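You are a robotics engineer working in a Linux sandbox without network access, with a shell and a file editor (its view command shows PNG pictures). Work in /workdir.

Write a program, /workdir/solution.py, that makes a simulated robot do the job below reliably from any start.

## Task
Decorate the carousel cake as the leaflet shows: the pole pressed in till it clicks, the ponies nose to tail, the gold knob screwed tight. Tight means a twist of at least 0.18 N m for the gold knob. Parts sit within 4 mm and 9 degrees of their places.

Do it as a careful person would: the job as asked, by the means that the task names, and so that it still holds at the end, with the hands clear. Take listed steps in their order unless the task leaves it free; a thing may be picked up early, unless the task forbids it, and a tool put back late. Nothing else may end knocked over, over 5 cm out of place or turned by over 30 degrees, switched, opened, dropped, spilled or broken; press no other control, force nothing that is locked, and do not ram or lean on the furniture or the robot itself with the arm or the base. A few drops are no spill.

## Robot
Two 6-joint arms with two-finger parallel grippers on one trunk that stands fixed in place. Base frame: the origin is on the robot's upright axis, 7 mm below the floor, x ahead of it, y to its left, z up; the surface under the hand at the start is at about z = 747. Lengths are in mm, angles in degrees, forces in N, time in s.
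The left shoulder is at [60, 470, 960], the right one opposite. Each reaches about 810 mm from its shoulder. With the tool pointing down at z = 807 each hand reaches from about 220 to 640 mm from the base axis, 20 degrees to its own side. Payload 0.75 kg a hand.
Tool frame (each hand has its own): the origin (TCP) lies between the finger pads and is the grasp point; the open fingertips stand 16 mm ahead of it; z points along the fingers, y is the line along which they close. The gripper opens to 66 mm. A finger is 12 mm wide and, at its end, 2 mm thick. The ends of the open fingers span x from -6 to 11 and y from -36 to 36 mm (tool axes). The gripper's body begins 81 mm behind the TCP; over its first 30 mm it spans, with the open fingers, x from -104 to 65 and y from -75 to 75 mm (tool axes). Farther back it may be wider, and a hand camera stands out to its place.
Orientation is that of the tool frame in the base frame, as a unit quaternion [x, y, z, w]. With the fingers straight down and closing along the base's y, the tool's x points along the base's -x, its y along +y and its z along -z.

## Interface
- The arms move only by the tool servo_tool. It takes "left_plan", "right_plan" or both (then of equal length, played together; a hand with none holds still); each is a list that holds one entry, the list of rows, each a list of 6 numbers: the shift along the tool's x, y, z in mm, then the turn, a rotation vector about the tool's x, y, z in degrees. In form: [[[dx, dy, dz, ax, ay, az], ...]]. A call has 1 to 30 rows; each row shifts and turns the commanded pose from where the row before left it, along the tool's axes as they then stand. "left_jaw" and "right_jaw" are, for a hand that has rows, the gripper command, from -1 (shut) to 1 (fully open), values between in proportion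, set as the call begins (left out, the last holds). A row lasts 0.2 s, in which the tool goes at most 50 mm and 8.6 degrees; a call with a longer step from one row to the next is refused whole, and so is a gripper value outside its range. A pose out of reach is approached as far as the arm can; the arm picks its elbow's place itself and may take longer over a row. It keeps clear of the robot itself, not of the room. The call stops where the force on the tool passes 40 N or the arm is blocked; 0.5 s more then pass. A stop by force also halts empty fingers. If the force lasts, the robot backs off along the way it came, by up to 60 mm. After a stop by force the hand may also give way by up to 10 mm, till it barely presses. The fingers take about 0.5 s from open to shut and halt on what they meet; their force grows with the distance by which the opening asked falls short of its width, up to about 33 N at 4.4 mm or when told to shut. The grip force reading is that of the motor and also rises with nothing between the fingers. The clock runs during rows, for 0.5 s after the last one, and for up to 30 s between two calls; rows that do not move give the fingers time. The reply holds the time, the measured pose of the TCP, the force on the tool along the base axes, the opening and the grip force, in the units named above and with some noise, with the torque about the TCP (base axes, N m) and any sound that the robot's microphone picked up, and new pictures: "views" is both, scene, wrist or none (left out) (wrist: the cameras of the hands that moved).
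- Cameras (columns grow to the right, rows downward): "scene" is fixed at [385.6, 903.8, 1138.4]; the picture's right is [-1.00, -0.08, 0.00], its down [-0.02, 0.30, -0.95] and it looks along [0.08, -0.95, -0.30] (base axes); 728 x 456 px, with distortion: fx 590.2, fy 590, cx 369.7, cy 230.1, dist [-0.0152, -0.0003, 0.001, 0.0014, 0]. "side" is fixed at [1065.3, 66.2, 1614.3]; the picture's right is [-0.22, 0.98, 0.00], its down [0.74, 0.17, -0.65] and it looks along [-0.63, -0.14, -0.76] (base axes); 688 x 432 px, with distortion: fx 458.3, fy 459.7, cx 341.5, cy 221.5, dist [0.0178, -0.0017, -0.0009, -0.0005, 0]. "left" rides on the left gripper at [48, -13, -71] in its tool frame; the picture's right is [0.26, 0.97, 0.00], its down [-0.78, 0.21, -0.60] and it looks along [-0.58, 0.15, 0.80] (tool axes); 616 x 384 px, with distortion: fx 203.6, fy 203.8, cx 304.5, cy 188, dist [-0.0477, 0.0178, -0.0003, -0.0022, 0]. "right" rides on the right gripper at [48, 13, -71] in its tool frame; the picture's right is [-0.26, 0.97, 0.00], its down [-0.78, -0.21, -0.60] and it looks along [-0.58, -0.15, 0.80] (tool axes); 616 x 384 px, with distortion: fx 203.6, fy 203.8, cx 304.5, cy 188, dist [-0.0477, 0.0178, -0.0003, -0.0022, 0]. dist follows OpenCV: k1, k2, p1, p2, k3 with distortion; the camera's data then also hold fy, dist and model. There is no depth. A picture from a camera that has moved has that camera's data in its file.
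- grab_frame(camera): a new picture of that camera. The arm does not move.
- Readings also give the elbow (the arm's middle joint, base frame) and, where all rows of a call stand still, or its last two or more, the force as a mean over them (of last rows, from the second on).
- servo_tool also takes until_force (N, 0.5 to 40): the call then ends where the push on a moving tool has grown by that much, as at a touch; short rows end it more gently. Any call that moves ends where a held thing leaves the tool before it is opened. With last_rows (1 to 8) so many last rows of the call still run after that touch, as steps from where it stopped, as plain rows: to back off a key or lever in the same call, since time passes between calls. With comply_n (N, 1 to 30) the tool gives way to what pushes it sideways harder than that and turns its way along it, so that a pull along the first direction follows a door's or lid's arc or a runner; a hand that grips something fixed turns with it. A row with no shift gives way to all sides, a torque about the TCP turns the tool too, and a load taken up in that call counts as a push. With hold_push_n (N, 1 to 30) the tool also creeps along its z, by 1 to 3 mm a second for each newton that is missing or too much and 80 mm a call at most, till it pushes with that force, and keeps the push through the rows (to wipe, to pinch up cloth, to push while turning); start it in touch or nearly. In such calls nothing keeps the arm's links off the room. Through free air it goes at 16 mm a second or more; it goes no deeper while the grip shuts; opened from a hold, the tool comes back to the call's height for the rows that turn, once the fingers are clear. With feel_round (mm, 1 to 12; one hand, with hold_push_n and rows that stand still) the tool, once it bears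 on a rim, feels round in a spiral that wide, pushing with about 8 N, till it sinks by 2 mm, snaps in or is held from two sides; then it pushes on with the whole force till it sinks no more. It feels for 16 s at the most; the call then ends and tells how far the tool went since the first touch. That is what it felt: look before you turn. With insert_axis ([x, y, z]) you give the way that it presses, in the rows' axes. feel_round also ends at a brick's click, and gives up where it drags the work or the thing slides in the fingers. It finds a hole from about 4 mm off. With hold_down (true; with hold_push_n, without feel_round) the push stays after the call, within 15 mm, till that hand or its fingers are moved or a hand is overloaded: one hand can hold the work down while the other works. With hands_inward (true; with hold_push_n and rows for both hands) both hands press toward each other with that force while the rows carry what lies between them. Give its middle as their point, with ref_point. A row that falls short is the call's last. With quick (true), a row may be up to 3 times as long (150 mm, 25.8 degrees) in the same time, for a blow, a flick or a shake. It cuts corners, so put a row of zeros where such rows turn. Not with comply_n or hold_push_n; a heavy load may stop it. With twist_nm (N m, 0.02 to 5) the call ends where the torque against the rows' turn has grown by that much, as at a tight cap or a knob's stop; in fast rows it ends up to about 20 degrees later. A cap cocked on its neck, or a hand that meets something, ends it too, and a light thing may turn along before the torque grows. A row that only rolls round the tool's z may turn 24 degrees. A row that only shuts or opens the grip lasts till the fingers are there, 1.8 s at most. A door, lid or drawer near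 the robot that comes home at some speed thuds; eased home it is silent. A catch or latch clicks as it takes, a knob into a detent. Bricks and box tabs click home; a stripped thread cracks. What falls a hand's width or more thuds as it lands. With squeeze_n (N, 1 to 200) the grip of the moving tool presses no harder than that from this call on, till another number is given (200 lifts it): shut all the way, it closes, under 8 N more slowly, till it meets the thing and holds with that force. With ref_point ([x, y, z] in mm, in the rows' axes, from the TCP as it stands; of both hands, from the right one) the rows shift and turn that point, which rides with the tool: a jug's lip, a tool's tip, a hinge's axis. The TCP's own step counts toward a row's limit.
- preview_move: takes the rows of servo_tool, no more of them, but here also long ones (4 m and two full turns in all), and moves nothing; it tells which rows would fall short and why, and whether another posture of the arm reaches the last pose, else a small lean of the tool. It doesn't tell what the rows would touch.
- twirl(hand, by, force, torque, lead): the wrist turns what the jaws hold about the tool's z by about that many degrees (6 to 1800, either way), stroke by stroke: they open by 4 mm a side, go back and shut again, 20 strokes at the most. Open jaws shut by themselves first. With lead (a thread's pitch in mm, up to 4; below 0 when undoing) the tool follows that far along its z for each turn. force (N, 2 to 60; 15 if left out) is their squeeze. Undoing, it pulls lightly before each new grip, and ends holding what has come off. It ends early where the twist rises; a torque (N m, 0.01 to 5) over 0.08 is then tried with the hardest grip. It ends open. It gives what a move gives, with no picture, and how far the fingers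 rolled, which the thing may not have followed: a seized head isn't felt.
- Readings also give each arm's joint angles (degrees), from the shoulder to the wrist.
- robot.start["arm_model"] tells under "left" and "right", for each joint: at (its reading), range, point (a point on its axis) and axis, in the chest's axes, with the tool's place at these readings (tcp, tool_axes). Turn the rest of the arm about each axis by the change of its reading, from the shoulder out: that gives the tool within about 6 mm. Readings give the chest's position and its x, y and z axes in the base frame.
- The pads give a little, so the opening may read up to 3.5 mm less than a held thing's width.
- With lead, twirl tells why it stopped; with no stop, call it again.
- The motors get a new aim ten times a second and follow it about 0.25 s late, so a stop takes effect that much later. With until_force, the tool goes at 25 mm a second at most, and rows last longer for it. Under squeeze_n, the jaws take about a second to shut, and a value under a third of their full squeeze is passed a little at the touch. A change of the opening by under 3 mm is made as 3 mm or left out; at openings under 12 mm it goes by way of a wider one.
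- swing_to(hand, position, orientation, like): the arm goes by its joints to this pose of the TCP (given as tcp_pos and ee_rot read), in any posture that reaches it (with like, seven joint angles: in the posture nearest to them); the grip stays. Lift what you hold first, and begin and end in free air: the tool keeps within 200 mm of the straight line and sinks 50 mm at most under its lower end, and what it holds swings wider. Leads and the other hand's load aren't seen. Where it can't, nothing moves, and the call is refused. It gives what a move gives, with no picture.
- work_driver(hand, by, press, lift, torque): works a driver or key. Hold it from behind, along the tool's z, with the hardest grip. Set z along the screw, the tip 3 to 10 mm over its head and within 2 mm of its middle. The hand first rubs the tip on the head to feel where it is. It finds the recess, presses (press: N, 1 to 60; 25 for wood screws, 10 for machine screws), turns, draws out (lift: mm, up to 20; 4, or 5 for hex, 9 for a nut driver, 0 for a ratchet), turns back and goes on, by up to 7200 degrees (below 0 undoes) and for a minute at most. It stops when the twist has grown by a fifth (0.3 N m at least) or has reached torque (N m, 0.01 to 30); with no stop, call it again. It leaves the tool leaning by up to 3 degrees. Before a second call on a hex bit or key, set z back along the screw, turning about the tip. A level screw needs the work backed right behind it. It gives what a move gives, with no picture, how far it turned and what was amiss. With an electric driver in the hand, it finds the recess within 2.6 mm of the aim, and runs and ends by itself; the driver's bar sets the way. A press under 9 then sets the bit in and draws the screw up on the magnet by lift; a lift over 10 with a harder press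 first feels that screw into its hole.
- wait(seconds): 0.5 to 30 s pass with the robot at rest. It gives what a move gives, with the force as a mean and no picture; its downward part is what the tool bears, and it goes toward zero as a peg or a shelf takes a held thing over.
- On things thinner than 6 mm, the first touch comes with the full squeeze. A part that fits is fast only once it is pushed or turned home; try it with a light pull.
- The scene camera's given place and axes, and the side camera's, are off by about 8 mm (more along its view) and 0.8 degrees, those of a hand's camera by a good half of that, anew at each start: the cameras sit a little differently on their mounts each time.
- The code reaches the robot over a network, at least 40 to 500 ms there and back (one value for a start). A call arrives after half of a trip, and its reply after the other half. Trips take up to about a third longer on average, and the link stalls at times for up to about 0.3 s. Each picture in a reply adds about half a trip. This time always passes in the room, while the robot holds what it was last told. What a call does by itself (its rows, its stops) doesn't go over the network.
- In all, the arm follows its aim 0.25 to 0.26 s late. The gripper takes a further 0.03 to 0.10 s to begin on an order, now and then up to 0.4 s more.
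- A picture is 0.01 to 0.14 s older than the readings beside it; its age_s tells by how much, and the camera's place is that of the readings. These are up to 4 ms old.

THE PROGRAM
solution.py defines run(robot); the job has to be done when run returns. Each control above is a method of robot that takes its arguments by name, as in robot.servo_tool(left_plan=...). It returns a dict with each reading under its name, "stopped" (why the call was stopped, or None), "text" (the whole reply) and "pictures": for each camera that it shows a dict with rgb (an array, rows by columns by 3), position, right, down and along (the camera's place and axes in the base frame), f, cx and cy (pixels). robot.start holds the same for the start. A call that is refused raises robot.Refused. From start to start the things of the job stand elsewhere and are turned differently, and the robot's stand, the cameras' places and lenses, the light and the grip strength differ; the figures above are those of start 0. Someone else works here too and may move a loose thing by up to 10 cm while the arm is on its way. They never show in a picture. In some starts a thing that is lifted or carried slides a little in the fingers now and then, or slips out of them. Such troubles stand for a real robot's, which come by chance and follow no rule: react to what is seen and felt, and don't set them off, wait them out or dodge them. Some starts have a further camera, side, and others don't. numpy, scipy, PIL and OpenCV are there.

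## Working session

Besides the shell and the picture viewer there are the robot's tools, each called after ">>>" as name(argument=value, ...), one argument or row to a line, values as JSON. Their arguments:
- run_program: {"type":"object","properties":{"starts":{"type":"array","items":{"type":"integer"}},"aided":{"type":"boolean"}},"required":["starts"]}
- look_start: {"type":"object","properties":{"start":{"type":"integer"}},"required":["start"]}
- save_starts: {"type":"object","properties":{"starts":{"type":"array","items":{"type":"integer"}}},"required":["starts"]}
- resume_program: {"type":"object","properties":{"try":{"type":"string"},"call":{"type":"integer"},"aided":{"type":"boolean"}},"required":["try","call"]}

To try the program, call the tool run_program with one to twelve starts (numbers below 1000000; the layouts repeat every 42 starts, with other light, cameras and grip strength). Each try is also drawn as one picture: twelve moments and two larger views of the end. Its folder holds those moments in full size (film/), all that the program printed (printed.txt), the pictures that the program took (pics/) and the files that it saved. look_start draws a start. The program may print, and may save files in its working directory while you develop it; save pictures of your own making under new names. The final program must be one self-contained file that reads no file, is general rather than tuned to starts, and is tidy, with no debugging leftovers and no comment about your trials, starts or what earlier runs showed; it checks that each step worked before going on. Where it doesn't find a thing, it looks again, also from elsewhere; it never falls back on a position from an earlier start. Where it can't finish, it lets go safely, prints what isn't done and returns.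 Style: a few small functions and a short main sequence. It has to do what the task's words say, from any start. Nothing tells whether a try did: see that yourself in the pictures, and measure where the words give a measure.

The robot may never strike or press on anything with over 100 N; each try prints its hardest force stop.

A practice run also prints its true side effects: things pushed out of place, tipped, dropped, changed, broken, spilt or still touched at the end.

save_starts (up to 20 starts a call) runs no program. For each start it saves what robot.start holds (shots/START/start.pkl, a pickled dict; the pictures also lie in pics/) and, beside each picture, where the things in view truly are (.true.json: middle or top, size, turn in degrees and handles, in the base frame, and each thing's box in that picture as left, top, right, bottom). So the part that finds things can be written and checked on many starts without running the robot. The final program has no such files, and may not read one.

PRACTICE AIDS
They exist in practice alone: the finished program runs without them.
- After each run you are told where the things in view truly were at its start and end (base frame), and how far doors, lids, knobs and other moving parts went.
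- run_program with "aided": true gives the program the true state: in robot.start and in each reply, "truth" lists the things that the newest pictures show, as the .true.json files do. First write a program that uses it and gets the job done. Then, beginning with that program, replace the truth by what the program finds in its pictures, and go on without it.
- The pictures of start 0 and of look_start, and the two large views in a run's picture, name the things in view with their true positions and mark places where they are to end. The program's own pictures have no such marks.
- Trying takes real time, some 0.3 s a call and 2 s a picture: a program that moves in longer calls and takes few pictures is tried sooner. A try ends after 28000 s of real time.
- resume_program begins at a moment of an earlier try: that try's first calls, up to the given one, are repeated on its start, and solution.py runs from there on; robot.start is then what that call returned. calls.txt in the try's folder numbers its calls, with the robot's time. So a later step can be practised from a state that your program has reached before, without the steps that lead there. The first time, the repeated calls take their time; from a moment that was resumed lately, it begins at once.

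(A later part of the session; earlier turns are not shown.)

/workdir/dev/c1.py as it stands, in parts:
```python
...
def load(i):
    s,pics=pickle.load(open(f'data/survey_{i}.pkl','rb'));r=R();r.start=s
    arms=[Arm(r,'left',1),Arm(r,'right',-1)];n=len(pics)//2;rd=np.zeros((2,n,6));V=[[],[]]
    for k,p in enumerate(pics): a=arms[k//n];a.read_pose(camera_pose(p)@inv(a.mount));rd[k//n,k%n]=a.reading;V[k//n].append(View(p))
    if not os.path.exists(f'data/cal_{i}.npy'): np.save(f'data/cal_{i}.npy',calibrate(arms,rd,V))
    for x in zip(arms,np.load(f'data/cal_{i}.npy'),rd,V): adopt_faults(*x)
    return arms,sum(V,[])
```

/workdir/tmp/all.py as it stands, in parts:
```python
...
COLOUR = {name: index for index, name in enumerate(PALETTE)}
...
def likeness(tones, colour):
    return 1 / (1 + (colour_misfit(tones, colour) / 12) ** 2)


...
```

```bash
cd /workdir && cat src/b_shapes.py src/b_shapes2.py src/c_vision.py
```

```text
# ---------------------------------------------------------------- shapes

# Mean and spread of each colour: log brightness, log red/green, log green/blue.
PALETTE = {
    "unknown": (4.6, 0.0, 0.0, 9, 9, 9),
    "table": (4.72, -0.36, 0.02, 0.40, 0.10, 0.07),
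    "hand": (4.0, 0.0, 0.04, 0.45, 0.08, 0.10),
    "finger": (4.0, 0.0, 0.04, 0.45, 0.08, 0.10),
    "hole": (4.0, 0.1, 0.1, 0.60, 0.30, 0.30),
    "white": (5.4, 0.0, 0.03, 0.30, 0.06, 0.07),
    "grey": (4.95, 0.02, 0.06, 0.50, 0.06, 0.08),
    "gold": (4.3, 0.2, 0.75, 0.45, 0.20, 0.25),
    "board": (4.7, 0.28, 0.82, 0.35, 0.08, 0.15),
    "cake": (4.9, 0.2, 0.45, 0.60, 0.25, 0.22),
    "ring": (5.1, 0.14, 0.38, 0.30, 0.08, 0.18),
    "wood": (4.9, 0.23, 0.42, 0.35, 0.08, 0.13),
    "yellow": (4.9, 0.12, 1.05, 0.35, 0.07, 0.25),
    "pink": (5.15, 0.33, -0.18, 0.35, 0.14, 0.08),
    "sugar": (5.35, 0.1, -0.05, 0.30, 0.18, 0.11),
    "brown": (4.35, 0.45, 0.5, 0.45, 0.15, 0.2),
    "red": (4.65, 1.05, -0.12, 0.40, 0.25, 0.12),
    "sky": (5.15, -0.27, -0.13, 0.25, 0.08, 0.05),
    "blue": (4.7, -0.55, -0.50, 0.45, 0.18, 0.15),
}
COLOUR = {name: index for index, name in enumerate(PALETTE)}
COLOUR_MEAN, COLOUR_SPREAD = np.hsplit(np.array(list(PALETTE.values()), np.float32), 2)


def circle(radius, z, sides=24, at=(0, 0), phase=0.0):
    angles = np.arange(sides) * 360 / sides + phase
    return np.c_[at[0] + radius * cos(angles), at[1] + radius * sin(angles), np.full(sides, z)]


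def drum(colour, radius, low, high, top_radius=None, **how):
    return colour, circle(radius, low, **how), circle(top_radius or radius, high, **how)


def rectangle(x0, x1, y0, y1, z):
    return np.array([[x0, y0, z], [x1, y0, z], [x1, y1, z], [x0, y1, z]], float)


def box(colour, x0, x1, y0, y1, low, high):
    return colour, rectangle(x0, x1, y0, y1, low), rectangle(x0, x1, y0, y1, high)


def plate(colour, thickness, *outline):
    """An upright plate with this outline in x and z."""
    return (colour, *(np.array([[x, side * thickness / 2, z] for x, z in outline]) for side in (-1, 1)))


class Shape:
    """Convex coloured solids, each spanned between two loops of points, with samples along their edges."""

    def __init__(self, solids, spacing=1.5):
        planes, edges, self.first_plane = [], [], []
        for colour, low, high in solids:
            count, middle = len(low), (low.mean(0) + high.mean(0)) / 2
            corners = [(low[i], low[i - 1], high[i]) for i in range(count)] + [low[:3], high[:3]]
            normals = unit(np.array([np.cross(b - a, c - a) for a, b, c in corners]))
            anchors = np.array([corner[0] for corner in corners])
            normals *= np.sign((normals * (anchors - middle)).sum(1))[:, None]
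            self.first_plane.append(len(planes))
            planes += list(np.c_[normals, (normals * anchors).sum(1)])
            for i in range(count):
                for a, b, other in ((low[i], low[i - 1], count), (high[i], high[i - 1], count + 1),
                                    (low[i], high[i], (i + 1) % count)):
                    steps = int(norm(b - a) / spacing) + 1
                    edges += [(a + (b - a) * (k + 0.5) / steps, unit(b - a), normals[i], normals[other])
                              for k in range(steps)]
        self.planes, self.sharp = np.array(planes, np.float32), np.ones(len(edges), bool)
        self.points, self.tangents, *self.faces = np.array(edges).transpose(1, 0, 2)
        self.colours = np.array([COLOUR[solid[0]] for solid in solids])
        self.corners = [np.r_[low, high] for _, low, high in solids]
        self.middle, self.size = (self.points.min(0) + self.points.max(0)) / 2, np.ptp(self.points, axis=0)
        self.radius = norm(self.points - self.middle, axis=1).max() + spacing

    def cast(self, origin, rays):
        """For each ray the distance to the first solid that it meets, and that solid's colour."""
        distance, colour = np.full(len(rays), np.inf), np.zeros(len(rays), int)
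        near = norm(np.cross(self.middle - origin, rays), axis=1) < self.radius
        if near.any():
            slope = rays[near].astype(np.float32) @ self.planes[:, :3].T + np.float32(1e-12)
            reach = (self.planes[:, 3] - self.planes[:, :3] @ origin.astype(np.float32)) / slope
            enter = np.maximum.reduceat(np.where(slope < 0, reach, 0), self.first_plane, axis=1)
            leave = np.minimum.reduceat(np.where(slope > 0, reach, np.inf), self.first_plane, axis=1)
            enter[enter > leave] = np.inf
            distance[near], colour[near] = enter.min(1), self.colours[enter.argmin(1)]
        return distance, colour

    def top_view(self, pose, step):
        """Seen from above on a grid round the pose: the points met (NaN heights beside it) and their colours."""
        size = (self.radius + norm(self.middle)) // step + 4
        grid = np.dstack(np.meshgrid(*[np.arange(-size, size + 1) * step] * 2, 0.0, indexing="ij")) + pose[:3, 3]
        eye = pose[:3, 3] + 2e4 * UP
        rays = unit(grid.reshape(-1, 3) - eye)
        distance, colour = self.cast(apply(inv(pose), eye), rays @ pose[:3, :3])
        grid[..., 2] = np.where(distance < np.inf, eye[2] + distance * rays[:, 2], np.nan).reshape(grid.shape[:2])
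        return grid, colour.reshape(grid.shape[:2])

    @cached_property
    def cloud(self):
        """Points on its edges and upper faces."""
        step = 4 + self.radius / 60
        points = np.r_[self.points, self.top_view(np.eye(4), step)[0].reshape(-1, 3)]
        points = points[np.isfinite(points[:, 2])]
        return points[np.unique(points // step, axis=0, return_index=True)[1]]

    def gaps(self, points, limit):
        """For each solid, how far at least all the points lie outside it, up to the limit."""
        points = points[(abs(points - self.middle) < self.size / 2 + limit).all(1)].astype(np.float32)
        heights = self.planes[:, :3] @ points.T - self.planes[:, 3:]
        return np.array([part.max(0).min(initial=limit) for part in np.split(heights, self.first_plane[1:])])


@lru_cache(maxsize=None)
def hand_shape(opening, camera_side=0):
    """The fingers, the gripper and the wrist in the tool's frame; with a side, the hand camera too."""
    solids = []
    for side in (-1, 1):
        loops = [rectangle(x0, x1, side * (opening / 2 + inner), side * (opening / 2 + outer), z)
                 for x0, x1, inner, outer, z in ((-3, 7.5, 0, 2.5, 16), (-8.5, 13, 0, 8, 0), (-28, 31, 4, 25, -45),
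                                                 (-24, 24, 5, 26, -81))]
        solids += lofted("hand", loops)
    solids += [box("hand", -36, 32, -75, 75, -104, -81), box("hand", -45, 28, -38, 38, -235, -104),
               box("hand", -120, -70, -25, 25, -140, -88), box("hand", -70, -45, -22, 22, -140, -112)]
    if camera_side:
        solids.append(box("hand", 32, 68, -25 * camera_side, -camera_side, -88, -70))
    return Shape(solids, spacing=12)


def lofted(colour, loops):
    return [(colour, low, high) for low, high in zip(loops, loops[1:])]


def cake_shape():
    solids = [drum("board", 141.5, 0, BOARD, sides=48), drum("grey", 13, 40, 90)]
    section = [(r, 0, z) for r, z in ((22, BOARD), (94, BOARD), (104, 30), (104, 50), (96, 68), (79, 81), (58, 83),
                                      (38, 74), (22, 52))]
    solids += lofted("cake", [apply(turn("z", angle), section) for angle in range(0, 361, 20)])
    for ring in RINGS:
        solids += [drum("ring", 17.7, BOARD, 16.5, at=ring, sides=12),
                   drum("board", 13.1, 16.5, 16.55, at=ring, sides=12)]
    shape = Shape(solids)
    radii = norm(shape.points[:, :2], axis=1)
    shape.sharp = (radii > 105) | (radii < 20) & (shape.points[:, 2] > 65)   # the sponge has no exact outline
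    return shape


def deck_shape():
    return Shape([drum("sky", 74, 0, 4, sides=48), drum("sky", 12, 4, 16), drum("hole", 5.5, 16, 16.05)]
                 + [drum("gold", 7.1, 4, 17, at=socket, sides=16) for socket in SOCKETS])


def canopy_shape():
    solids = [drum("white", 78, 0, 7.5, sides=32), drum("white", 78, 7.5, 21.7, 12, sides=32),
              drum("white", 12, 21.7, 36), drum("hole", 5.5, 36, 36.05)]
    section = [[12.05, 0, 21.75], [78.05, 0, 7.55], [78.05, 0, 0], [12.05, 0, 0]]
    for stripe in range(0, 360, 45):
        solids += lofted("red", [apply(turn("z", stripe + angle), section) for angle in (0, 11.25, 22.5)])
    return Shape(solids)


def pony_shape():
    return Shape([
        drum("gold", 2.45, 0, 80, sides=12),
        plate("sugar", 11, (-16, 42.5), (-12.4, 46.4), (8.5, 46.2), (12, 42.5), (12.6, 35), (9.4, 33), (-12, 32.8),
              (-14.8, 35)),
        plate("sugar", 8.3, (-15.2, 35.8), (-9.6, 31.7), (-15.7, 24.1), (-18.6, 25.1)),
        plate("sugar", 8.3, (8.1, 32.1), (13.3, 35.1), (17.2, 26.8), (15, 25.2)),
        plate("sugar", 8.1, (4, 45.3), (12.8, 40), (16, 55), (12, 59.8)),
        plate("sugar", 8.1, (12.8, 61.3), (21.7, 51.3), (20.2, 48), (12.8, 52.8)),
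        plate("red", 11.9, (-6.7, 47), (4.4, 47), (3.3, 39), (-5.5, 39)),
        plate("brown", 5, (-15.7, 45.4), (-21.2, 42), (-20.8, 33.7), (-14.9, 34.5)),
        plate("brown", 5, (2.7, 47), (8.5, 58.5), (11.5, 58.5), (6, 47))])


def holder_shape(x, y, height, holes, radius):
    return Shape([box("wood", -x, x, -y, y, 0, height)]
                 + [drum("hole", radius, height, height + 0.05, at=hole, sides=12) for hole in holes], spacing=3)


def meringue_shape(colour):
    return Shape(lofted(colour, [circle(r, z, 16) for r, z in ((11, 0), (12, 7), (11.1, 15), (6.2, 22), (0.8, 29))]))


@dataclass(eq=False)
class Kind:
    """A sort of thing, and how it is handled. Its frame has the origin at the middle of its foot."""
    name: str
    shape: Shape
    period: float = 0       # the least turn after which it looks the same; 0 if it is round
    grips: tuple = ()       # the heights down to which the fingertips may reach to grip it, the best first
    width: float = 0        # its width there
    depth: float = 0        # how far it goes into or onto its place
    squeeze: float = 200
    spins: tuple = ()       # turns to try when it is looked for, since it spins easily

    @property
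    def stands(self):
        """Whether it can stand on the bare table."""
        return self.width > 20

    @property
    def wide(self):
        """Whether it hides what is under it from the hand that holds it."""
        return self.shape.size[0] > 100


FINGERTIPS = Shape([("finger", rectangle(-3, 7.5, side * 33, side * 35.5, 16),
                     rectangle(-5.7, 10.2, side * 33, side * 38.2, 8)) for side in (-1, 1)], spacing=0.7)
FOREARM_SHAPE = Shape([box("hand", -30, 30, -35, 35, -30, FOREARM + 25)], spacing=15)
BOARD = 12.0
RINGS = circle(122.4, BOARD, 8, phase=22.5)
SOCKETS = circle(54, 4, 6)
PONY_SEATS = [upright(socket, 60 * number + 90) for number, socket in enumerate(SOCKETS)]
RACK_HOLES = [(x, y, 4) for x in (-28, 28) for y in (78, 0, -78)]
BLOCK_HOLES = circle(28, 4, 2)

PLINTH = Kind("robot's plinth", Shape([box("hand", 110, 190, -600, 600, 790, 835)], spacing=10))
CAKE = Kind("cake", cake_shape(), 45, (77,), 26)
LEAFLET = Kind("leaflet", Shape([plate("white", 422, (0, 0), (154, 267), (157, 265), (4, 0))], spacing=6), 360)
RACK = Kind("rack", holder_shape(48, 108.5, 19, RACK_HOLES, 3), 180)
BLOCK = Kind("block", holder_shape(55, 26, 31, BLOCK_HOLES, 3), 180)
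PINK_MERINGUE = Kind("pink meringue", meringue_shape("pink"), 0, (5.5,), 24, 3, 5)
YELLOW_MERINGUE = Kind("yellow meringue", meringue_shape("yellow"), 0, (5.5,), 24, 3, 5)
POLE = Kind("pole", Shape([drum("white", 5, 0, 170), drum("white", 12, 22, 34)]), 0, (37,), 10, 22)
DECK = Kind("deck", deck_shape(), 60, (6.5,), 24, 136, spins=(-15, 15, 30))
BARREL = Kind("barrel", Shape([drum("white", 15, 0, 72), drum("hole", 5.5, -0.05, 72.05)]
                              + [drum("gold", 15.1, z - 1.3, z + 1.3) for z in (6.5, 36, 65.5)]), 0, (50, 36), 30, 120)
PINK_PONY = Kind("pink pony", pony_shape(), 360, (64,), 5, 13)
WHITE_PONY = Kind("white pony", pony_shape(), 360, (64,), 5, 13)
CANOPY = Kind("canopy", canopy_shape(), 45, (24,), 24, 48, spins=(-15, 15))
KNOB = Kind("knob", Shape([drum("gold", 13.8, 0, 13.5), drum("gold", 8, 13.5, 27.5)]), 0, (3,), 27, 6)
FLAG = Kind("flag", Shape([drum("white", 2.5, 0, 54, sides=12), plate("blue", 2, (2, 34), (27, 44), (2, 54))]),
            360, (36,), 5, 14, spins=(-25, 25, -50, 50))

KIT = ([CAKE, LEAFLET, DECK, CANOPY, RACK, BLOCK, BARREL, KNOB, POLE, FLAG]
       + [PINK_PONY, WHITE_PONY] * 3 + [PINK_MERINGUE, YELLOW_MERINGUE] * 4)
PONIES = PINK_PONY, WHITE_PONY
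HOLES = {POLE: {BLOCK: BLOCK_HOLES + 5 * UP}, FLAG: {BLOCK: BLOCK_HOLES},
         **dict.fromkeys(PONIES, {RACK: RACK_HOLES, DECK: SOCKETS})}


# ---------------------------------------------------------------- seeing

class View:
    """One picture of a hand camera; pose is the camera's, blockers are the robot's shapes with their poses."""

    def __init__(self, picture, pose=None, blockers=()):
        self.rgb, self.pose, self.blockers = picture["rgb"], pose, list(blockers)
        self.focus = np.array([picture["f"], picture.get("fy", picture["f"])])
        self.centre = np.array([picture["cx"], picture["cy"]]) - 0.5
        self.lens = np.array(picture.get("dist", np.zeros(5)), float)
        self.cast = np.zeros(3, np.float32)
        self.cast = colour_cast(self.tones(np.mgrid[:self.rgb.shape[1]:6, :self.rgb.shape[0]:6].T))

    def project(self, points):
        return self.project_local((points - self.pose[:3, 3]) @ self.pose[:3, :3])

    def project_local(self, points):
        depth = np.maximum(points[..., 2], 0.3 * norm(points, axis=-1))
        x, y = points[..., 0] / depth, points[..., 1] / depth
        k1, k2, p1, p2, k3 = self.lens
        square = x * x + y * y
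        gain = 1 + square * (k1 + square * (k2 + square * k3))
        return np.stack([x * gain + 2 * p1 * x * y + p2 * (square + 2 * x * x),
                         y * gain + 2 * p2 * x * y + p1 * (square + 2 * y * y)], -1) * self.focus + self.centre

    def shows(self, pixels, border=4):
        return ((pixels > border) & (pixels < np.array(self.rgb.shape[1::-1]) - 1 - border)).all(-1)

    def uncovered(self, bodies):
        """A mask of the pixels on which none of the bodies (shape, pose) falls."""
        mask = np.ones(self.rgb.shape[:2], np.uint8)
        for shape, pose in bodies:
            for corners in shape.corners:
                cv2.fillConvexPoly(mask, cv2.convexHull(self.project(apply(pose, corners)).round().astype(np.int32)), 0)
        return cv2.erode(mask, None)

    def sample(self, pixels):
        """The picture's values at a two-dimensional array of pixels."""
        return cv2.remap(self.rgb, pixels.astype(np.float32), None, cv2.INTER_LINEAR,
                         borderMode=cv2.BORDER_REPLICATE).astype(np.float32)

    def tones(self, pixels):
        """Like sample, in the palette's terms."""
        mix = np.array([[1 / 3, 1, 0], [1 / 3, -1, 1], [1 / 3, 0, -1]], np.float32)
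        return np.log(self.sample(pixels) + 12) @ mix - self.cast


def colour_misfit(tones, colour):
    return (((tones - COLOUR_MEAN[colour]) / COLOUR_SPREAD[colour]) ** 2).sum(-1)


def colour_cast(tones):
    """How far a picture's tones lie off the palette's: roughly by the hand and the table, then finely by the table."""
    def having(colour, tint, misfit):
        return tones[colour_misfit(tones - tint, COLOUR[colour]) < misfit] - COLOUR_MEAN[COLOUR[colour]]

    tint = max(np.outer(np.linspace(-0.2, 0.2, 11), [0, 1, 0]),
               key=lambda tint: len(having("hand", tint, 3)) + len(having("table", tint, 3)))
    return np.median(np.r_[having("table", tint, 5), [tint] * 60], axis=0).astype(np.float32)


def likeness(tones, colour):
    return 1 / (1 + (colour_misfit(tones, colour) / 12) ** 2)


def trace(view, bodies, points, table):
    """Distance and colour of what the camera sees toward each point, among the bodies (shape, pose)."""
    origin = view.pose[:3, 3]
    rays = unit(points - origin)
    distance = (table - origin[2]) / np.minimum(rays[:, 2], -1e-6)
    behind = norm((origin + rays * distance[:, None] - points)[:, :2], axis=1)
    colour = np.where(behind < 120, COLOUR["table"], COLOUR["unknown"])
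    distance += 20
    for shape, pose in bodies + view.blockers:
        reach, tint = shape.cast((origin - pose[:3, 3]) @ pose[:3, :3], rays @ pose[:3, :3])
        colour, distance = np.where(reach < distance, tint, colour), np.minimum(reach, distance)
    return distance, colour


class Outline:
    """The colour edges that a shape at a pose should show in a view."""

    def __init__(self, view, shape, pose, others, table, most=260):
        self.view = view
        sight = shape.points - apply(inv(pose), view.pose[:3, 3])
        rim = (sight * shape.faces[0]).sum(1) * (sight * shape.faces[1]).sum(1) < 0
        pixels = view.project(apply(pose, shape.points))
        chosen = np.flatnonzero(rim & shape.sharp & view.shows(pixels))
        chosen = chosen[np.sort(np.unique(pixels[chosen] // 2 @ [1, 1000], return_index=True)[1])]
        chosen = chosen[::len(chosen) // (3 * most) + 1]
        points, depth = apply(pose, shape.points[chosen]), norm(sight[chosen], axis=1)
        tangents = shape.tangents[chosen] @ pose[:3, :3].T
        aside = unit(np.cross(points - view.pose[:3, 3], tangents)) * depth[:, None] * 1.4 / view.focus[0]
        reach, colours = trace(view, others + [(shape, pose)], np.r_[points - aside, points + aside,
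                                                                     points - aside / 8, points + aside / 8], table)
        reach, colours = reach.reshape(4, -1), colours.reshape(4, -1)
        by_hand = (colours == COLOUR["hand"]) & (reach < depth + 3)
        colours = np.where(colours == COLOUR["hand"], COLOUR["unknown"], colours)
        good = ((colours[0] != colours[1]) & (colours[:2] == colours[2:]).all(0) & ~by_hand.any(0)
                & (reach[2:].max(0) > depth - 1))
        good = np.flatnonzero(good)[::good.sum() // most + 1]
        normals = unit(view.project(points + 0.1 * tangents) - pixels[chosen]) @ [[0, 1], [-1, 0]]
        normals *= np.sign((normals * (view.project(points + aside) - pixels[chosen])).sum(1))[:, None]
        self.points, self.normals, self.colours = shape.points[chosen][good], normals[good], colours[:2, good]

    def pixels(self, pose):
        return self.view.project(apply(pose, self.points))

    def strength(self, pixels, gap):
        """How much the picture looks like each edge at these pixels (tries by edges by 2), from 0 to 1."""
        first, second = self.colours
        before, after = (self.view.tones(pixels + side * gap * self.normals) for side in (-1, 1))
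        swapped = (np.sqrt(colour_misfit(after, first)) + np.sqrt(colour_misfit(before, second))
                   - np.sqrt(colour_misfit(before, first)) - np.sqrt(colour_misfit(after, second)))
        contrast = np.tanh(norm(before - after, axis=-1) / 0.2)
        return likeness(before, first) * likeness(after, second) * contrast * np.clip(swapped / 2.5, 0, 1)

    def measure(self, pose, span):
        """For each edge: how far along its normal it is seen, how clearly, and which side is the brighter."""
        steps = np.arange(-span - 2, span + 2.1, 0.5)
        pixels = self.pixels(pose) + steps[:, None, None] * self.normals
        score = self.strength(pixels, 1.5)
        values = ndimage.gaussian_filter1d(self.view.sample(pixels), 1.2, axis=0, order=1, mode="nearest")
        slope = norm(values, axis=-1)
        peak = (slope >= np.roll(slope, 1, 0)) & (slope > np.roll(slope, -1, 0)) & (abs(steps) <= span)[:, None]
        best = (score * peak * np.sqrt(slope) * np.exp(-0.5 * (steps[:, None] / span) ** 2)).argmax(0)
        each = np.arange(len(best))
        left, top, right = (slope[best + k, each] for k in (-1, 0, 1))
        offset = steps[best] + 0.25 * np.clip((right - left) / (2 * top - left - right + 1e-6), -1, 1)
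        return offset, (score * peak)[best, each], np.tanh(values[best, each].sum(1) / 10)


def search_pose(outlines, posed, guess, spread, rng):
    """Random search, narrowing round by round, for the change of pose that lays the outlines on edges."""
    for scale, gap in ((1.0, 3.0), (0.45, 2.0), (0.2, 1.5)):
        tries = guess + np.r_[np.zeros((1, 6)), rng.normal(size=(350, 6))] * spread * scale
        poses = np.array([posed(change) for change in tries])
        score = -0.004 * ((tries / spread) ** 2).sum(1) * sum(len(outline.points) for outline in outlines)
        for outline in outlines:
            points = outline.points @ poses[:, :3, :3].transpose(0, 2, 1) + poses[:, None, :3, 3]
            score += outline.strength(outline.view.project(points), gap).sum(1)
        guess = tries[score.argmax()]
    return guess


def refine_pose(outlines, posed, guess, spread, span):
    """One robust least-squares step; each view may also be shifted a little and its bright things swollen."""
    matrix, vector, hits = np.diag(spread ** -2.0), -guess / spread ** 2, []
    for outline in outlines:
        offset, clarity, brighter = outline.measure(posed(guess), span)
        base = outline.pixels(posed(guess))
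        slopes = [((outline.pixels(posed(guess + 0.01 * axis)) - base) * outline.normals).sum(1) / 0.01
                  for axis in np.eye(6)]
        slopes = np.c_[np.transpose(slopes), outline.normals, brighter]
        weight = clarity / (1 + (2.5 * offset / span) ** 2) / 0.7 ** 2
        full, pull = slopes.T @ (slopes * weight[:, None]), slopes.T @ (weight * offset)
        leak = full[:6, 6:] @ inv(full[6:, 6:] + np.eye(3) / 0.3 ** 2)
        matrix, vector = matrix + full[:6, :6] - leak @ full[6:, :6], vector + pull[:6] - leak @ pull[6:]
        hits += list((clarity > 0.15) & (abs(offset) < 1.3))
    return guess + np.linalg.solve(matrix, vector), np.sum(hits) / (len(hits) + 4)


def fit_shape(shape, pose, spread, views, others, table, frame=None):
    """Fit a shape to the views near a pose. spread: how far it may lie off, along and about the frame's axes.

    Gives the pose and the share of its edges that were seen there.
    """
    frame = upright(pose[:3, 3]) if frame is None else frame
    spread, local = np.maximum(spread, 1e-3), inv(frame) @ pose
    guess, seen, rng = np.zeros(6), 0.0, np.random.default_rng(0)

    def posed(change):
        return frame @ from_row(change) @ local

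    for spans in ((), (4, 3, 3), (2.5, 2, 2, 2)):
        outlines = [Outline(view, shape, posed(guess), others, table, 260 if spans else 90) for view in views]
        outlines = [outline for outline in outlines if len(outline.points) > 5]
        if not spans:
            guess = search_pose(outlines, posed, guess, spread, rng)
        for span in spans:
            guess, seen = refine_pose(outlines, posed, guess, spread, span)
    return posed(guess), seen
```

```bash
cd /workdir && cat src/g_plan.py; cat tmp/occ2.py; cat dev/replay.py
```

```text
# ---------------------------------------------------------------- planning

PAD = np.array([2.25, 0.0, 11.0])
SPARE, HOPELESS, TURN_STEP = 10, 25, 7.5
AZIMUTHS, LEANS = np.arange(0, 360, TURN_STEP), np.arange(-21, 71, 7)


def crowding(bodies, points, table, margin):
    """A cost that is 0 while the bodies keep that margin from the points and the table, and great if they touch."""
    gaps = np.concatenate([np.r_[shape.gaps(apply(inv(pose), points), margin),
                                 min((shape.points @ pose[2, :3]).min() + pose[2, 3] - table, margin)]
                           for shape, pose in bodies])
    return ((1 - gaps / margin) ** 2).sum() + 10 * np.maximum(1 - gaps, 0).sum()


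def strain(joints):
    """A cost for joint angles near or past their limits."""
    margin = joint_margin(joints)
    return np.where(margin < 0, np.inf, (np.maximum(20 - margin, 0) / 12) ** 2 + (joints[..., 3] / 150) ** 2)


@lru_cache(maxsize=None)
def grips_on(kind):
    """The tool's poses in the frame of a gripped thing, by height, lean and azimuth."""
    return np.array([[shift(z=height + 5 * cos(lean) + 5 * abs(sin(lean))) @ pointing(AZIMUTHS, lean) @ shift(*-PAD)
                      for lean in LEANS] for height in kind.grips])


def unseen(arm, tools, point, bodies):
    """For each pose of the tool, whether the point is out of its camera's picture or behind one of the bodies."""
    cameras = tools @ arm.mount
    x, y, z = np.moveaxis(inv(cameras)[..., :3, :] @ [*point, 1], -1, 0)
    hidden, sights = (abs(x) > 1.3 * z) | (abs(y) > 0.78 * z), cameras[..., :3, 3].reshape(-1, 3) - point
    for shape, pose in bodies:
        reach = shape.cast(apply(inv(pose), point), unit(sights) @ pose[:3, :3])[0]
        hidden |= (reach < norm(sights, axis=1)).reshape(z.shape)
    return hidden


@lru_cache(maxsize=None)
def own_costs(kind, arm):
    """How awkward each grip is on a thing by itself.

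    A thin thing should not hide its foot and its hole from the camera, nor be turned by the fingers as they shut.
    """
    grips, cloud = grips_on(kind), kind.shape.cloud
    costs, sides = np.zeros(grips.shape[:3]), cloud[norm(cloud[:, :2], axis=1) > kind.width]
    for index in np.ndindex(costs.shape):
        costs[index] = crowding([(hand_shape(kind.width + SPARE, arm.side), grips[index])], cloud, -np.inf, 12)
        if not kind.stands:
            eye = (grips[index] @ arm.mount)[:3, 3]
            costs[index] += 2 * (kind.shape.cast(eye, unit(np.outer([3, -12], UP) - eye))[0] < norm(eye) - 18).sum()
            costs[index] += 2 * (crowding([(hand_shape(kind.width), grips[index])], sides, -np.inf, 1) > 7)
    return costs - costs.min() + ((LEANS[:, None] - 15) / 60) ** 2 + 0.2 * np.arange(len(grips))[:, None, None]


def place_costs(scene, arm, thing, pose, rise):
    """How awkward each grip is for the arm, with the thing at that pose and risen above it."""
    tools, points = pose @ grips_on(thing.kind), scene.cloud(thing)
    joints, points = arm.solve(tools), points[norm(points - pose[:3, 3], axis=1) < 400]
    costs = np.maximum(strain(joints), strain(arm.solve(shift(z=rise) @ tools)))
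    for index in zip(*np.nonzero(costs + own_costs(thing.kind, arm) < HOPELESS)):
        costs[index] += crowding(arm.bodies(joints[index], thing.kind.width + SPARE), points, scene.table, 12)
    return costs


def entry_costs(scene, arm, thing, pose):
    """A cost for each grip with which the hand would not see the hole or the pin for a thing at that pose."""
    kind, mouth = thing.kind, pose @ shift(z=thing.kind.depth + 2)
    hidden = unseen(arm, mouth @ shift(z=10) @ grips_on(kind), mouth[:3, 3], scene.bodies(thing))
    return hidden * 6 * (kind.depth > 5 and not kind.wide)


def obstacles(scene, arm):
    other = scene.other(arm)
    return np.concatenate([scene.cloud(arm.held)] + [apply(pose, shape.cloud)
                                                     for shape, pose in other.bodies(other.joints, other.opening)])


def travel(scene, arm, goal, opening=None):
    """Go to these joint angles by the route that keeps the hand and its load best clear of everything."""
    points, width = obstacles(scene, arm), opening or arm.opening

    def raised(joints, height):
        tool = arm.tool_at(joints)
        joints = arm.solve_nearest(shift(z=max(scene.table + height - tool[2, 3], 0)) @ tool, 600)
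        return np.clip(joints, JOINT_LOW - 3, JOINT_HIGH + 3)

    def cost(route):
        total = 0
        for start, end in zip([arm.joints] + route, route):
            for joints in stretch(start, end, 20, 8):
                load = [(arm.held.kind.shape, arm.tool_at(joints) @ arm.grip)] if arm.held else []
                total += 0.02 + crowding(arm.bodies(joints, width) + load, points, scene.table, 30)
        return total

    routes = [[raised(arm.joints, height), *detour, raised(goal, height), goal]
              for height in (130, 190, 250, 310, 370, 430) for detour in ([], [raised(HOME, height)])]
    arm.sweep(min([[goal]] + routes, key=cost), **(arm.jaw(opening) if opening else {}))
import sys,re;sys.path.insert(0,'.')
from dev.replay import *
R=pickle.load(open('tmp/occ.pkl','rb'));print('n pts',np.percentile([len(r[4]) for r in R],[0,2,50]))
for c,name in enumerate(('pink','yellow')):
    for full in(1,0):
        X=[r for r in R if r[2]%2==c and r[3]==full and len(r[4])]
        for f in(lambda T:likeness(T,COLOUR[name]).mean(),lambda T:(likeness(T,COLOUR[name])>likeness(T,COLOUR['board'])).mean()):
            s=np.sort([f(r[4]) for r in X]);print(name,full,len(s),s[:4],np.median(s).round(2),s[-3:])
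        print('   tone',np.percentile([np.median(r[4],0) for r in X],[0,50,100],axis=0).T.round(2).tolist())
import sys,os;sys.path.insert(0,'/workdir')
from dev.lib import *
import dev.lib as L
KINDS={k.name:k for k in vars(L).values() if isinstance(k,Kind)}
def rundir(r): return glob.glob(f'/workdir/runs/{r}')[0]
def view(run,n):
    f,c,lens,pose,B,o1,o2,side=pickle.load(open(f'{run}/view/{n:04d}.pkl','rb'));rgb=np.ascontiguousarray(cv2.imread(f'{run}/view/{n:04d}.png')[::-1,::-1,::-1])
    return View(dict(rgb=rgb,f=f[0],fy=f[1],cx=c[0]+.5,cy=c[1]+.5,dist=lens),pose,zip([hand_shape(round(o1)),FOREARM_SHAPE,hand_shape(round(o2),side),FOREARM_SHAPE],B))
src=open('/workdir/dev/hook.py').read();exec(src[src.index('def overlay'):src.index('def _locate')])
class R_: pass
r_=R_();r_.start=pickle.load(open('/workdir/shots/0/start.pkl','rb'))
def state(run,n):
    f=max((f for f in glob.glob(run+'/state_*.pkl') if int(f.split('_')[-1][:-4])<=n),key=lambda f:int(f.split('_')[-1][:-4]));D=pickle.load(open(f,'rb'))
    S=Scene([Arm(r_,'left',1),Arm(r_,'right',-1)]);S.table=D['table'];vars(S).update(D['extra']);T=S.things=[Thing(KINDS[n],p) for n,p,_ in D['things']];S.ground=T[0]
    for t,(_,_,b),d,h in zip(T,D['things'],D['done'],D.get('height',[t.place[2] for t in T])): t.base=None if b is None else T[b];t.done=d;t.height=h
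    for a,x in zip(S.arms,D['arms']): a.faults,a.tips,a.command,a.mount,h,a.grip=x;a.reading=a.command
    return S
def at_fit(run,n,k=0):
    S=state(run,n);snap,i,V,spread,frame,S.table=pickle.load(open(sorted(glob.glob(f'{run}/fit/{n:04d}_????.pkl'))[k],'rb'))
    for t,(_,p) in zip(S.things,snap): t.pose=p
    return S,S.things[i],[view(run,v) for v in V],spread,frame
```

```bash
cd /workdir && cat tmp/occ.py; cat > tmp/occ3.py <<'E'
import sys,re;sys.path.insert(0,'.')
from dev.replay import *
R=pickle.load(open('tmp/occ.pkl','rb'));print('n pts',np.percentile([len(r[4]) for r in R],[0,2,50]))
for c,name in enumerate(('pink','yellow')):
    for full in(1,0):
        X=[r for r in R if r[2]%2==c and r[3]==full and len(r[4])]
        for f in(lambda T:np.median(T@[0,-2,1]),lambda T:np.median(T@[0,-3,1]),lambda T:(likeness(T,COLOUR[name])>np.maximum(likeness(T,COLOUR['board']),likeness(T,COLOUR['ring']))).mean()):
            s=np.sort([f(r[4]) for r in X]).round(2);print(name,full,len(s),s[:4],np.median(s).round(2),s[-3:])
E
python tmp/occ3.py; cat src/h_route.py; sed -n 1,200p src/e_calibrate.py | grep -n "def lookouts" -A14
```

```text
import sys,re;sys.path.insert(0,'.')
from dev.replay import *
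R=[]
for run in sorted(glob.glob('runs/04[2578]*')):
    for l in open(run+'/log.txt'):
        m=re.match(r'\[(\d+)\]\s+locate cake (\d\d) ',l)
        if not m: continue
        n=int(m[1]);_,_,V,_,_=at_fit(run,n);S=state(run,n)
        for k in range(8):
            pose=S[CAKE].pose@shift(*RINGS[k]);kind=(PINK_MERINGUE,YELLOW_MERINGUE)[k%2];col=COLOUR[kind.name.split()[0]]
            t=[t for t in S.things if t.kind is kind and t.base is S[CAKE] and norm(t.place-pose[:3,3])<10]
            B=S.bodies(*t)+[(kind.shape,pose)];pts=apply(pose,circle(4,10,5));T=[]
            for v in V:
                px=v.project(pts);ok=v.shows(px)&(trace(v,B,pts,S.table)[1]==col)&(trace(v,B[:-1],pts,S.table)[1]!=col)
                T+=list(v.tones(px[None])[0][ok])
            R.append((run[5:],n,k,bool(t),np.array(T)))
pickle.dump(R,open('tmp/occ.pkl','wb'))
n pts [ 8. 10. 35.]
pink 1 178 [-0.99 -0.99 -0.99 -0.98] -0.91 [-0.57  0.13  0.14]
pink 1 178 [-1.46 -1.45 -1.45 -1.44] -1.33 [-0.81 -0.09 -0.04]
pink 1 178 [0.   0.   0.93 0.94] 1.0 [1. 1. 1.]
pink 0 138 [0.1  0.11 0.11 0.11] 0.19 [0.28 0.31 0.33]
pink 0 138 [-0.12 -0.1  -0.08 -0.08] -0.01 [0.09 0.1  0.12]
pink 0 138 [0. 0. 0. 0.] 0.0 [0. 0. 0.]
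yellow 1 175 [0.61 0.63 0.68 0.69] 0.88 [0.96 0.96 0.96]
yellow 1 175 [0.53 0.55 0.56 0.58] 0.74 [0.84 0.85 0.86]
yellow 1 175 [0.55 0.57 0.57 0.63] 1.0 [1. 1. 1.]
yellow 0 141 [0.05 0.09 0.09 0.1 ] 0.17 [0.27 0.28 0.3 ]
yellow 0 141 [-0.15 -0.13 -0.12 -0.1 ] -0.03 [0.05 0.05 0.08]
yellow 0 141 [0. 0. 0. 0.] 0.0 [0.03 0.03 0.03]


def free_spots(scene, thing):
    """Poses on the table, clear of everything else, at which a thing can change hands."""
    room = KDTree(scene.cloud(thing)[:, :2]).query(scene.spots[:, :2])[0] - thing.kind.shape.size[0] / 2
    spots, room = scene.spots[room > 12], room[room > 12]
    spans = np.array([norm((spots - arm.stand[:3, 3])[:, :2], axis=1) for arm in scene.arms])
    best = {(np.max(spans + [[bias], [-bias]], axis=0) - 2 * np.minimum(room, 60)).argmin() for bias in (-70, 0, 70)}
    return [upright(spots[index]) for index in best]


def by_yaw(costs):
    """From costs by arm, station, height, lean and azimuth: those by arm, station, yaw of the thing and grip."""
    rolled = [np.roll(costs, -yaw, -1).reshape(2, len(costs[0]), -1) for yaw in range(len(AZIMUTHS))]
    return np.stack(rolled, 2).astype(np.float32)


def move_costs(costs, entries, own, station, yaw):
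    """From a station and yaw of the thing: the cost of one move, by arm, end station, end yaw and grip.

    A move within a station turns the thing where it stands, so the grip must suit every yaw on the way.
    """
    ends, half = costs + entries + 1, len(AZIMUTHS) // 2
    ahead, behind = np.split(np.roll(costs[:, station], -yaw, 1), [half], axis=1)
    arcs = [np.maximum.accumulate(ahead, 1), np.maximum.accumulate(behind[:, ::-1], 1)[:, ::-1]]
    ends[:, station] = np.roll(np.concatenate(arcs, 1) + abs(wrap(AZIMUTHS))[:, None] / 200, yaw, 1)
    return ends + (own + costs[:, station, yaw] + 1.5)[:, None, None]


def best_moves(scene, thing, stations, goal):
    """The least cost of moving a thing from the first station (base, pose) to the goal, and the first move."""
    kind = thing.kind
    own = np.array([own_costs(kind, arm).ravel() for arm in scene.arms], np.float32)
    costs = by_yaw([[place_costs(scene, arm, thing, pose, kind.depth + 6 if number == goal else 25)
                     for number, (_, pose) in enumerate(stations)] for arm in scene.arms])
    entries = by_yaw([[entry_costs(scene, arm, thing, pose) for _, pose in stations] for arm in scene.arms])
    steps = np.array([[move_costs(costs, entries, own, station, yaw).min((0, 3)) for yaw in range(len(AZIMUTHS))]
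                      for station in range(len(stations))])
    remaining = np.full(steps.shape[:2], np.inf)
    remaining[goal, AZIMUTHS % (kind.period or TURN_STEP) == 0] = 0
    for _ in range(3):
        remaining = np.minimum(remaining, (steps + remaining).min((2, 3)))
    yaw = round(yaw_of(inv(stations[0][1]) @ thing.pose) / TURN_STEP)
    total = move_costs(costs, entries, own, 0, yaw) + remaining[..., None]
    arm, station, yaw, grip = np.unravel_index(total.argmin(), total.shape)
    base, pose = stations[station]
    return total.min(), (scene.arms[arm], grips_on(kind).reshape(-1, 4, 4)[grip], base, pose @ turn("z", AZIMUTHS[yaw]))


def next_move(scene, thing, base, goal, relays):
    """Arm, grip, base and pose for the next move of a thing on its way to the goal."""
    stations = [(thing.base, thing.pose)] * (not thing.is_at(goal)) + [(base, goal)]
    cost, move = best_moves(scene, thing, stations, len(stations) - 1)
    if cost > 7:
        spots = [(scene.ground, spot) for spot in free_spots(scene, thing) if thing.kind.stands]
        spots += [(base, base.pose @ seat) for seat in relays]
        cost, move = best_moves(scene, thing, stations + spots, len(stations) - 1)
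    if cost > 2 * HOPELESS:
        raise Trouble(f"no hand can bring the {thing.kind.name} to its place")
    return move
75:def lookouts(arm, aside=0, higher=0):
76-    return [arm.solve_nearest(shift(x, arm.side * y - 60 + aside, z + higher) @ pointing(arm.side * azimuth, lean))
77-            for x, y, z, azimuth, lean in SURVEY]
78-
79-
80-def survey(arms):
81-    """Look over the table with both hands from high up, calibrate them, and give the views."""
82-    readings, views = np.zeros((2, len(SURVEY), 6)), [[], []]
83-    for arm in arms[::-1]:
84-        arm.sweep([HOME])
85-    for index, arm in enumerate(arms):
86-        for number, joints in enumerate(lookouts(arm)):
87-            arm.sweep([joints])
88-            views[index].append(arm.snap())
89-            readings[index, number] = arm.reading
```

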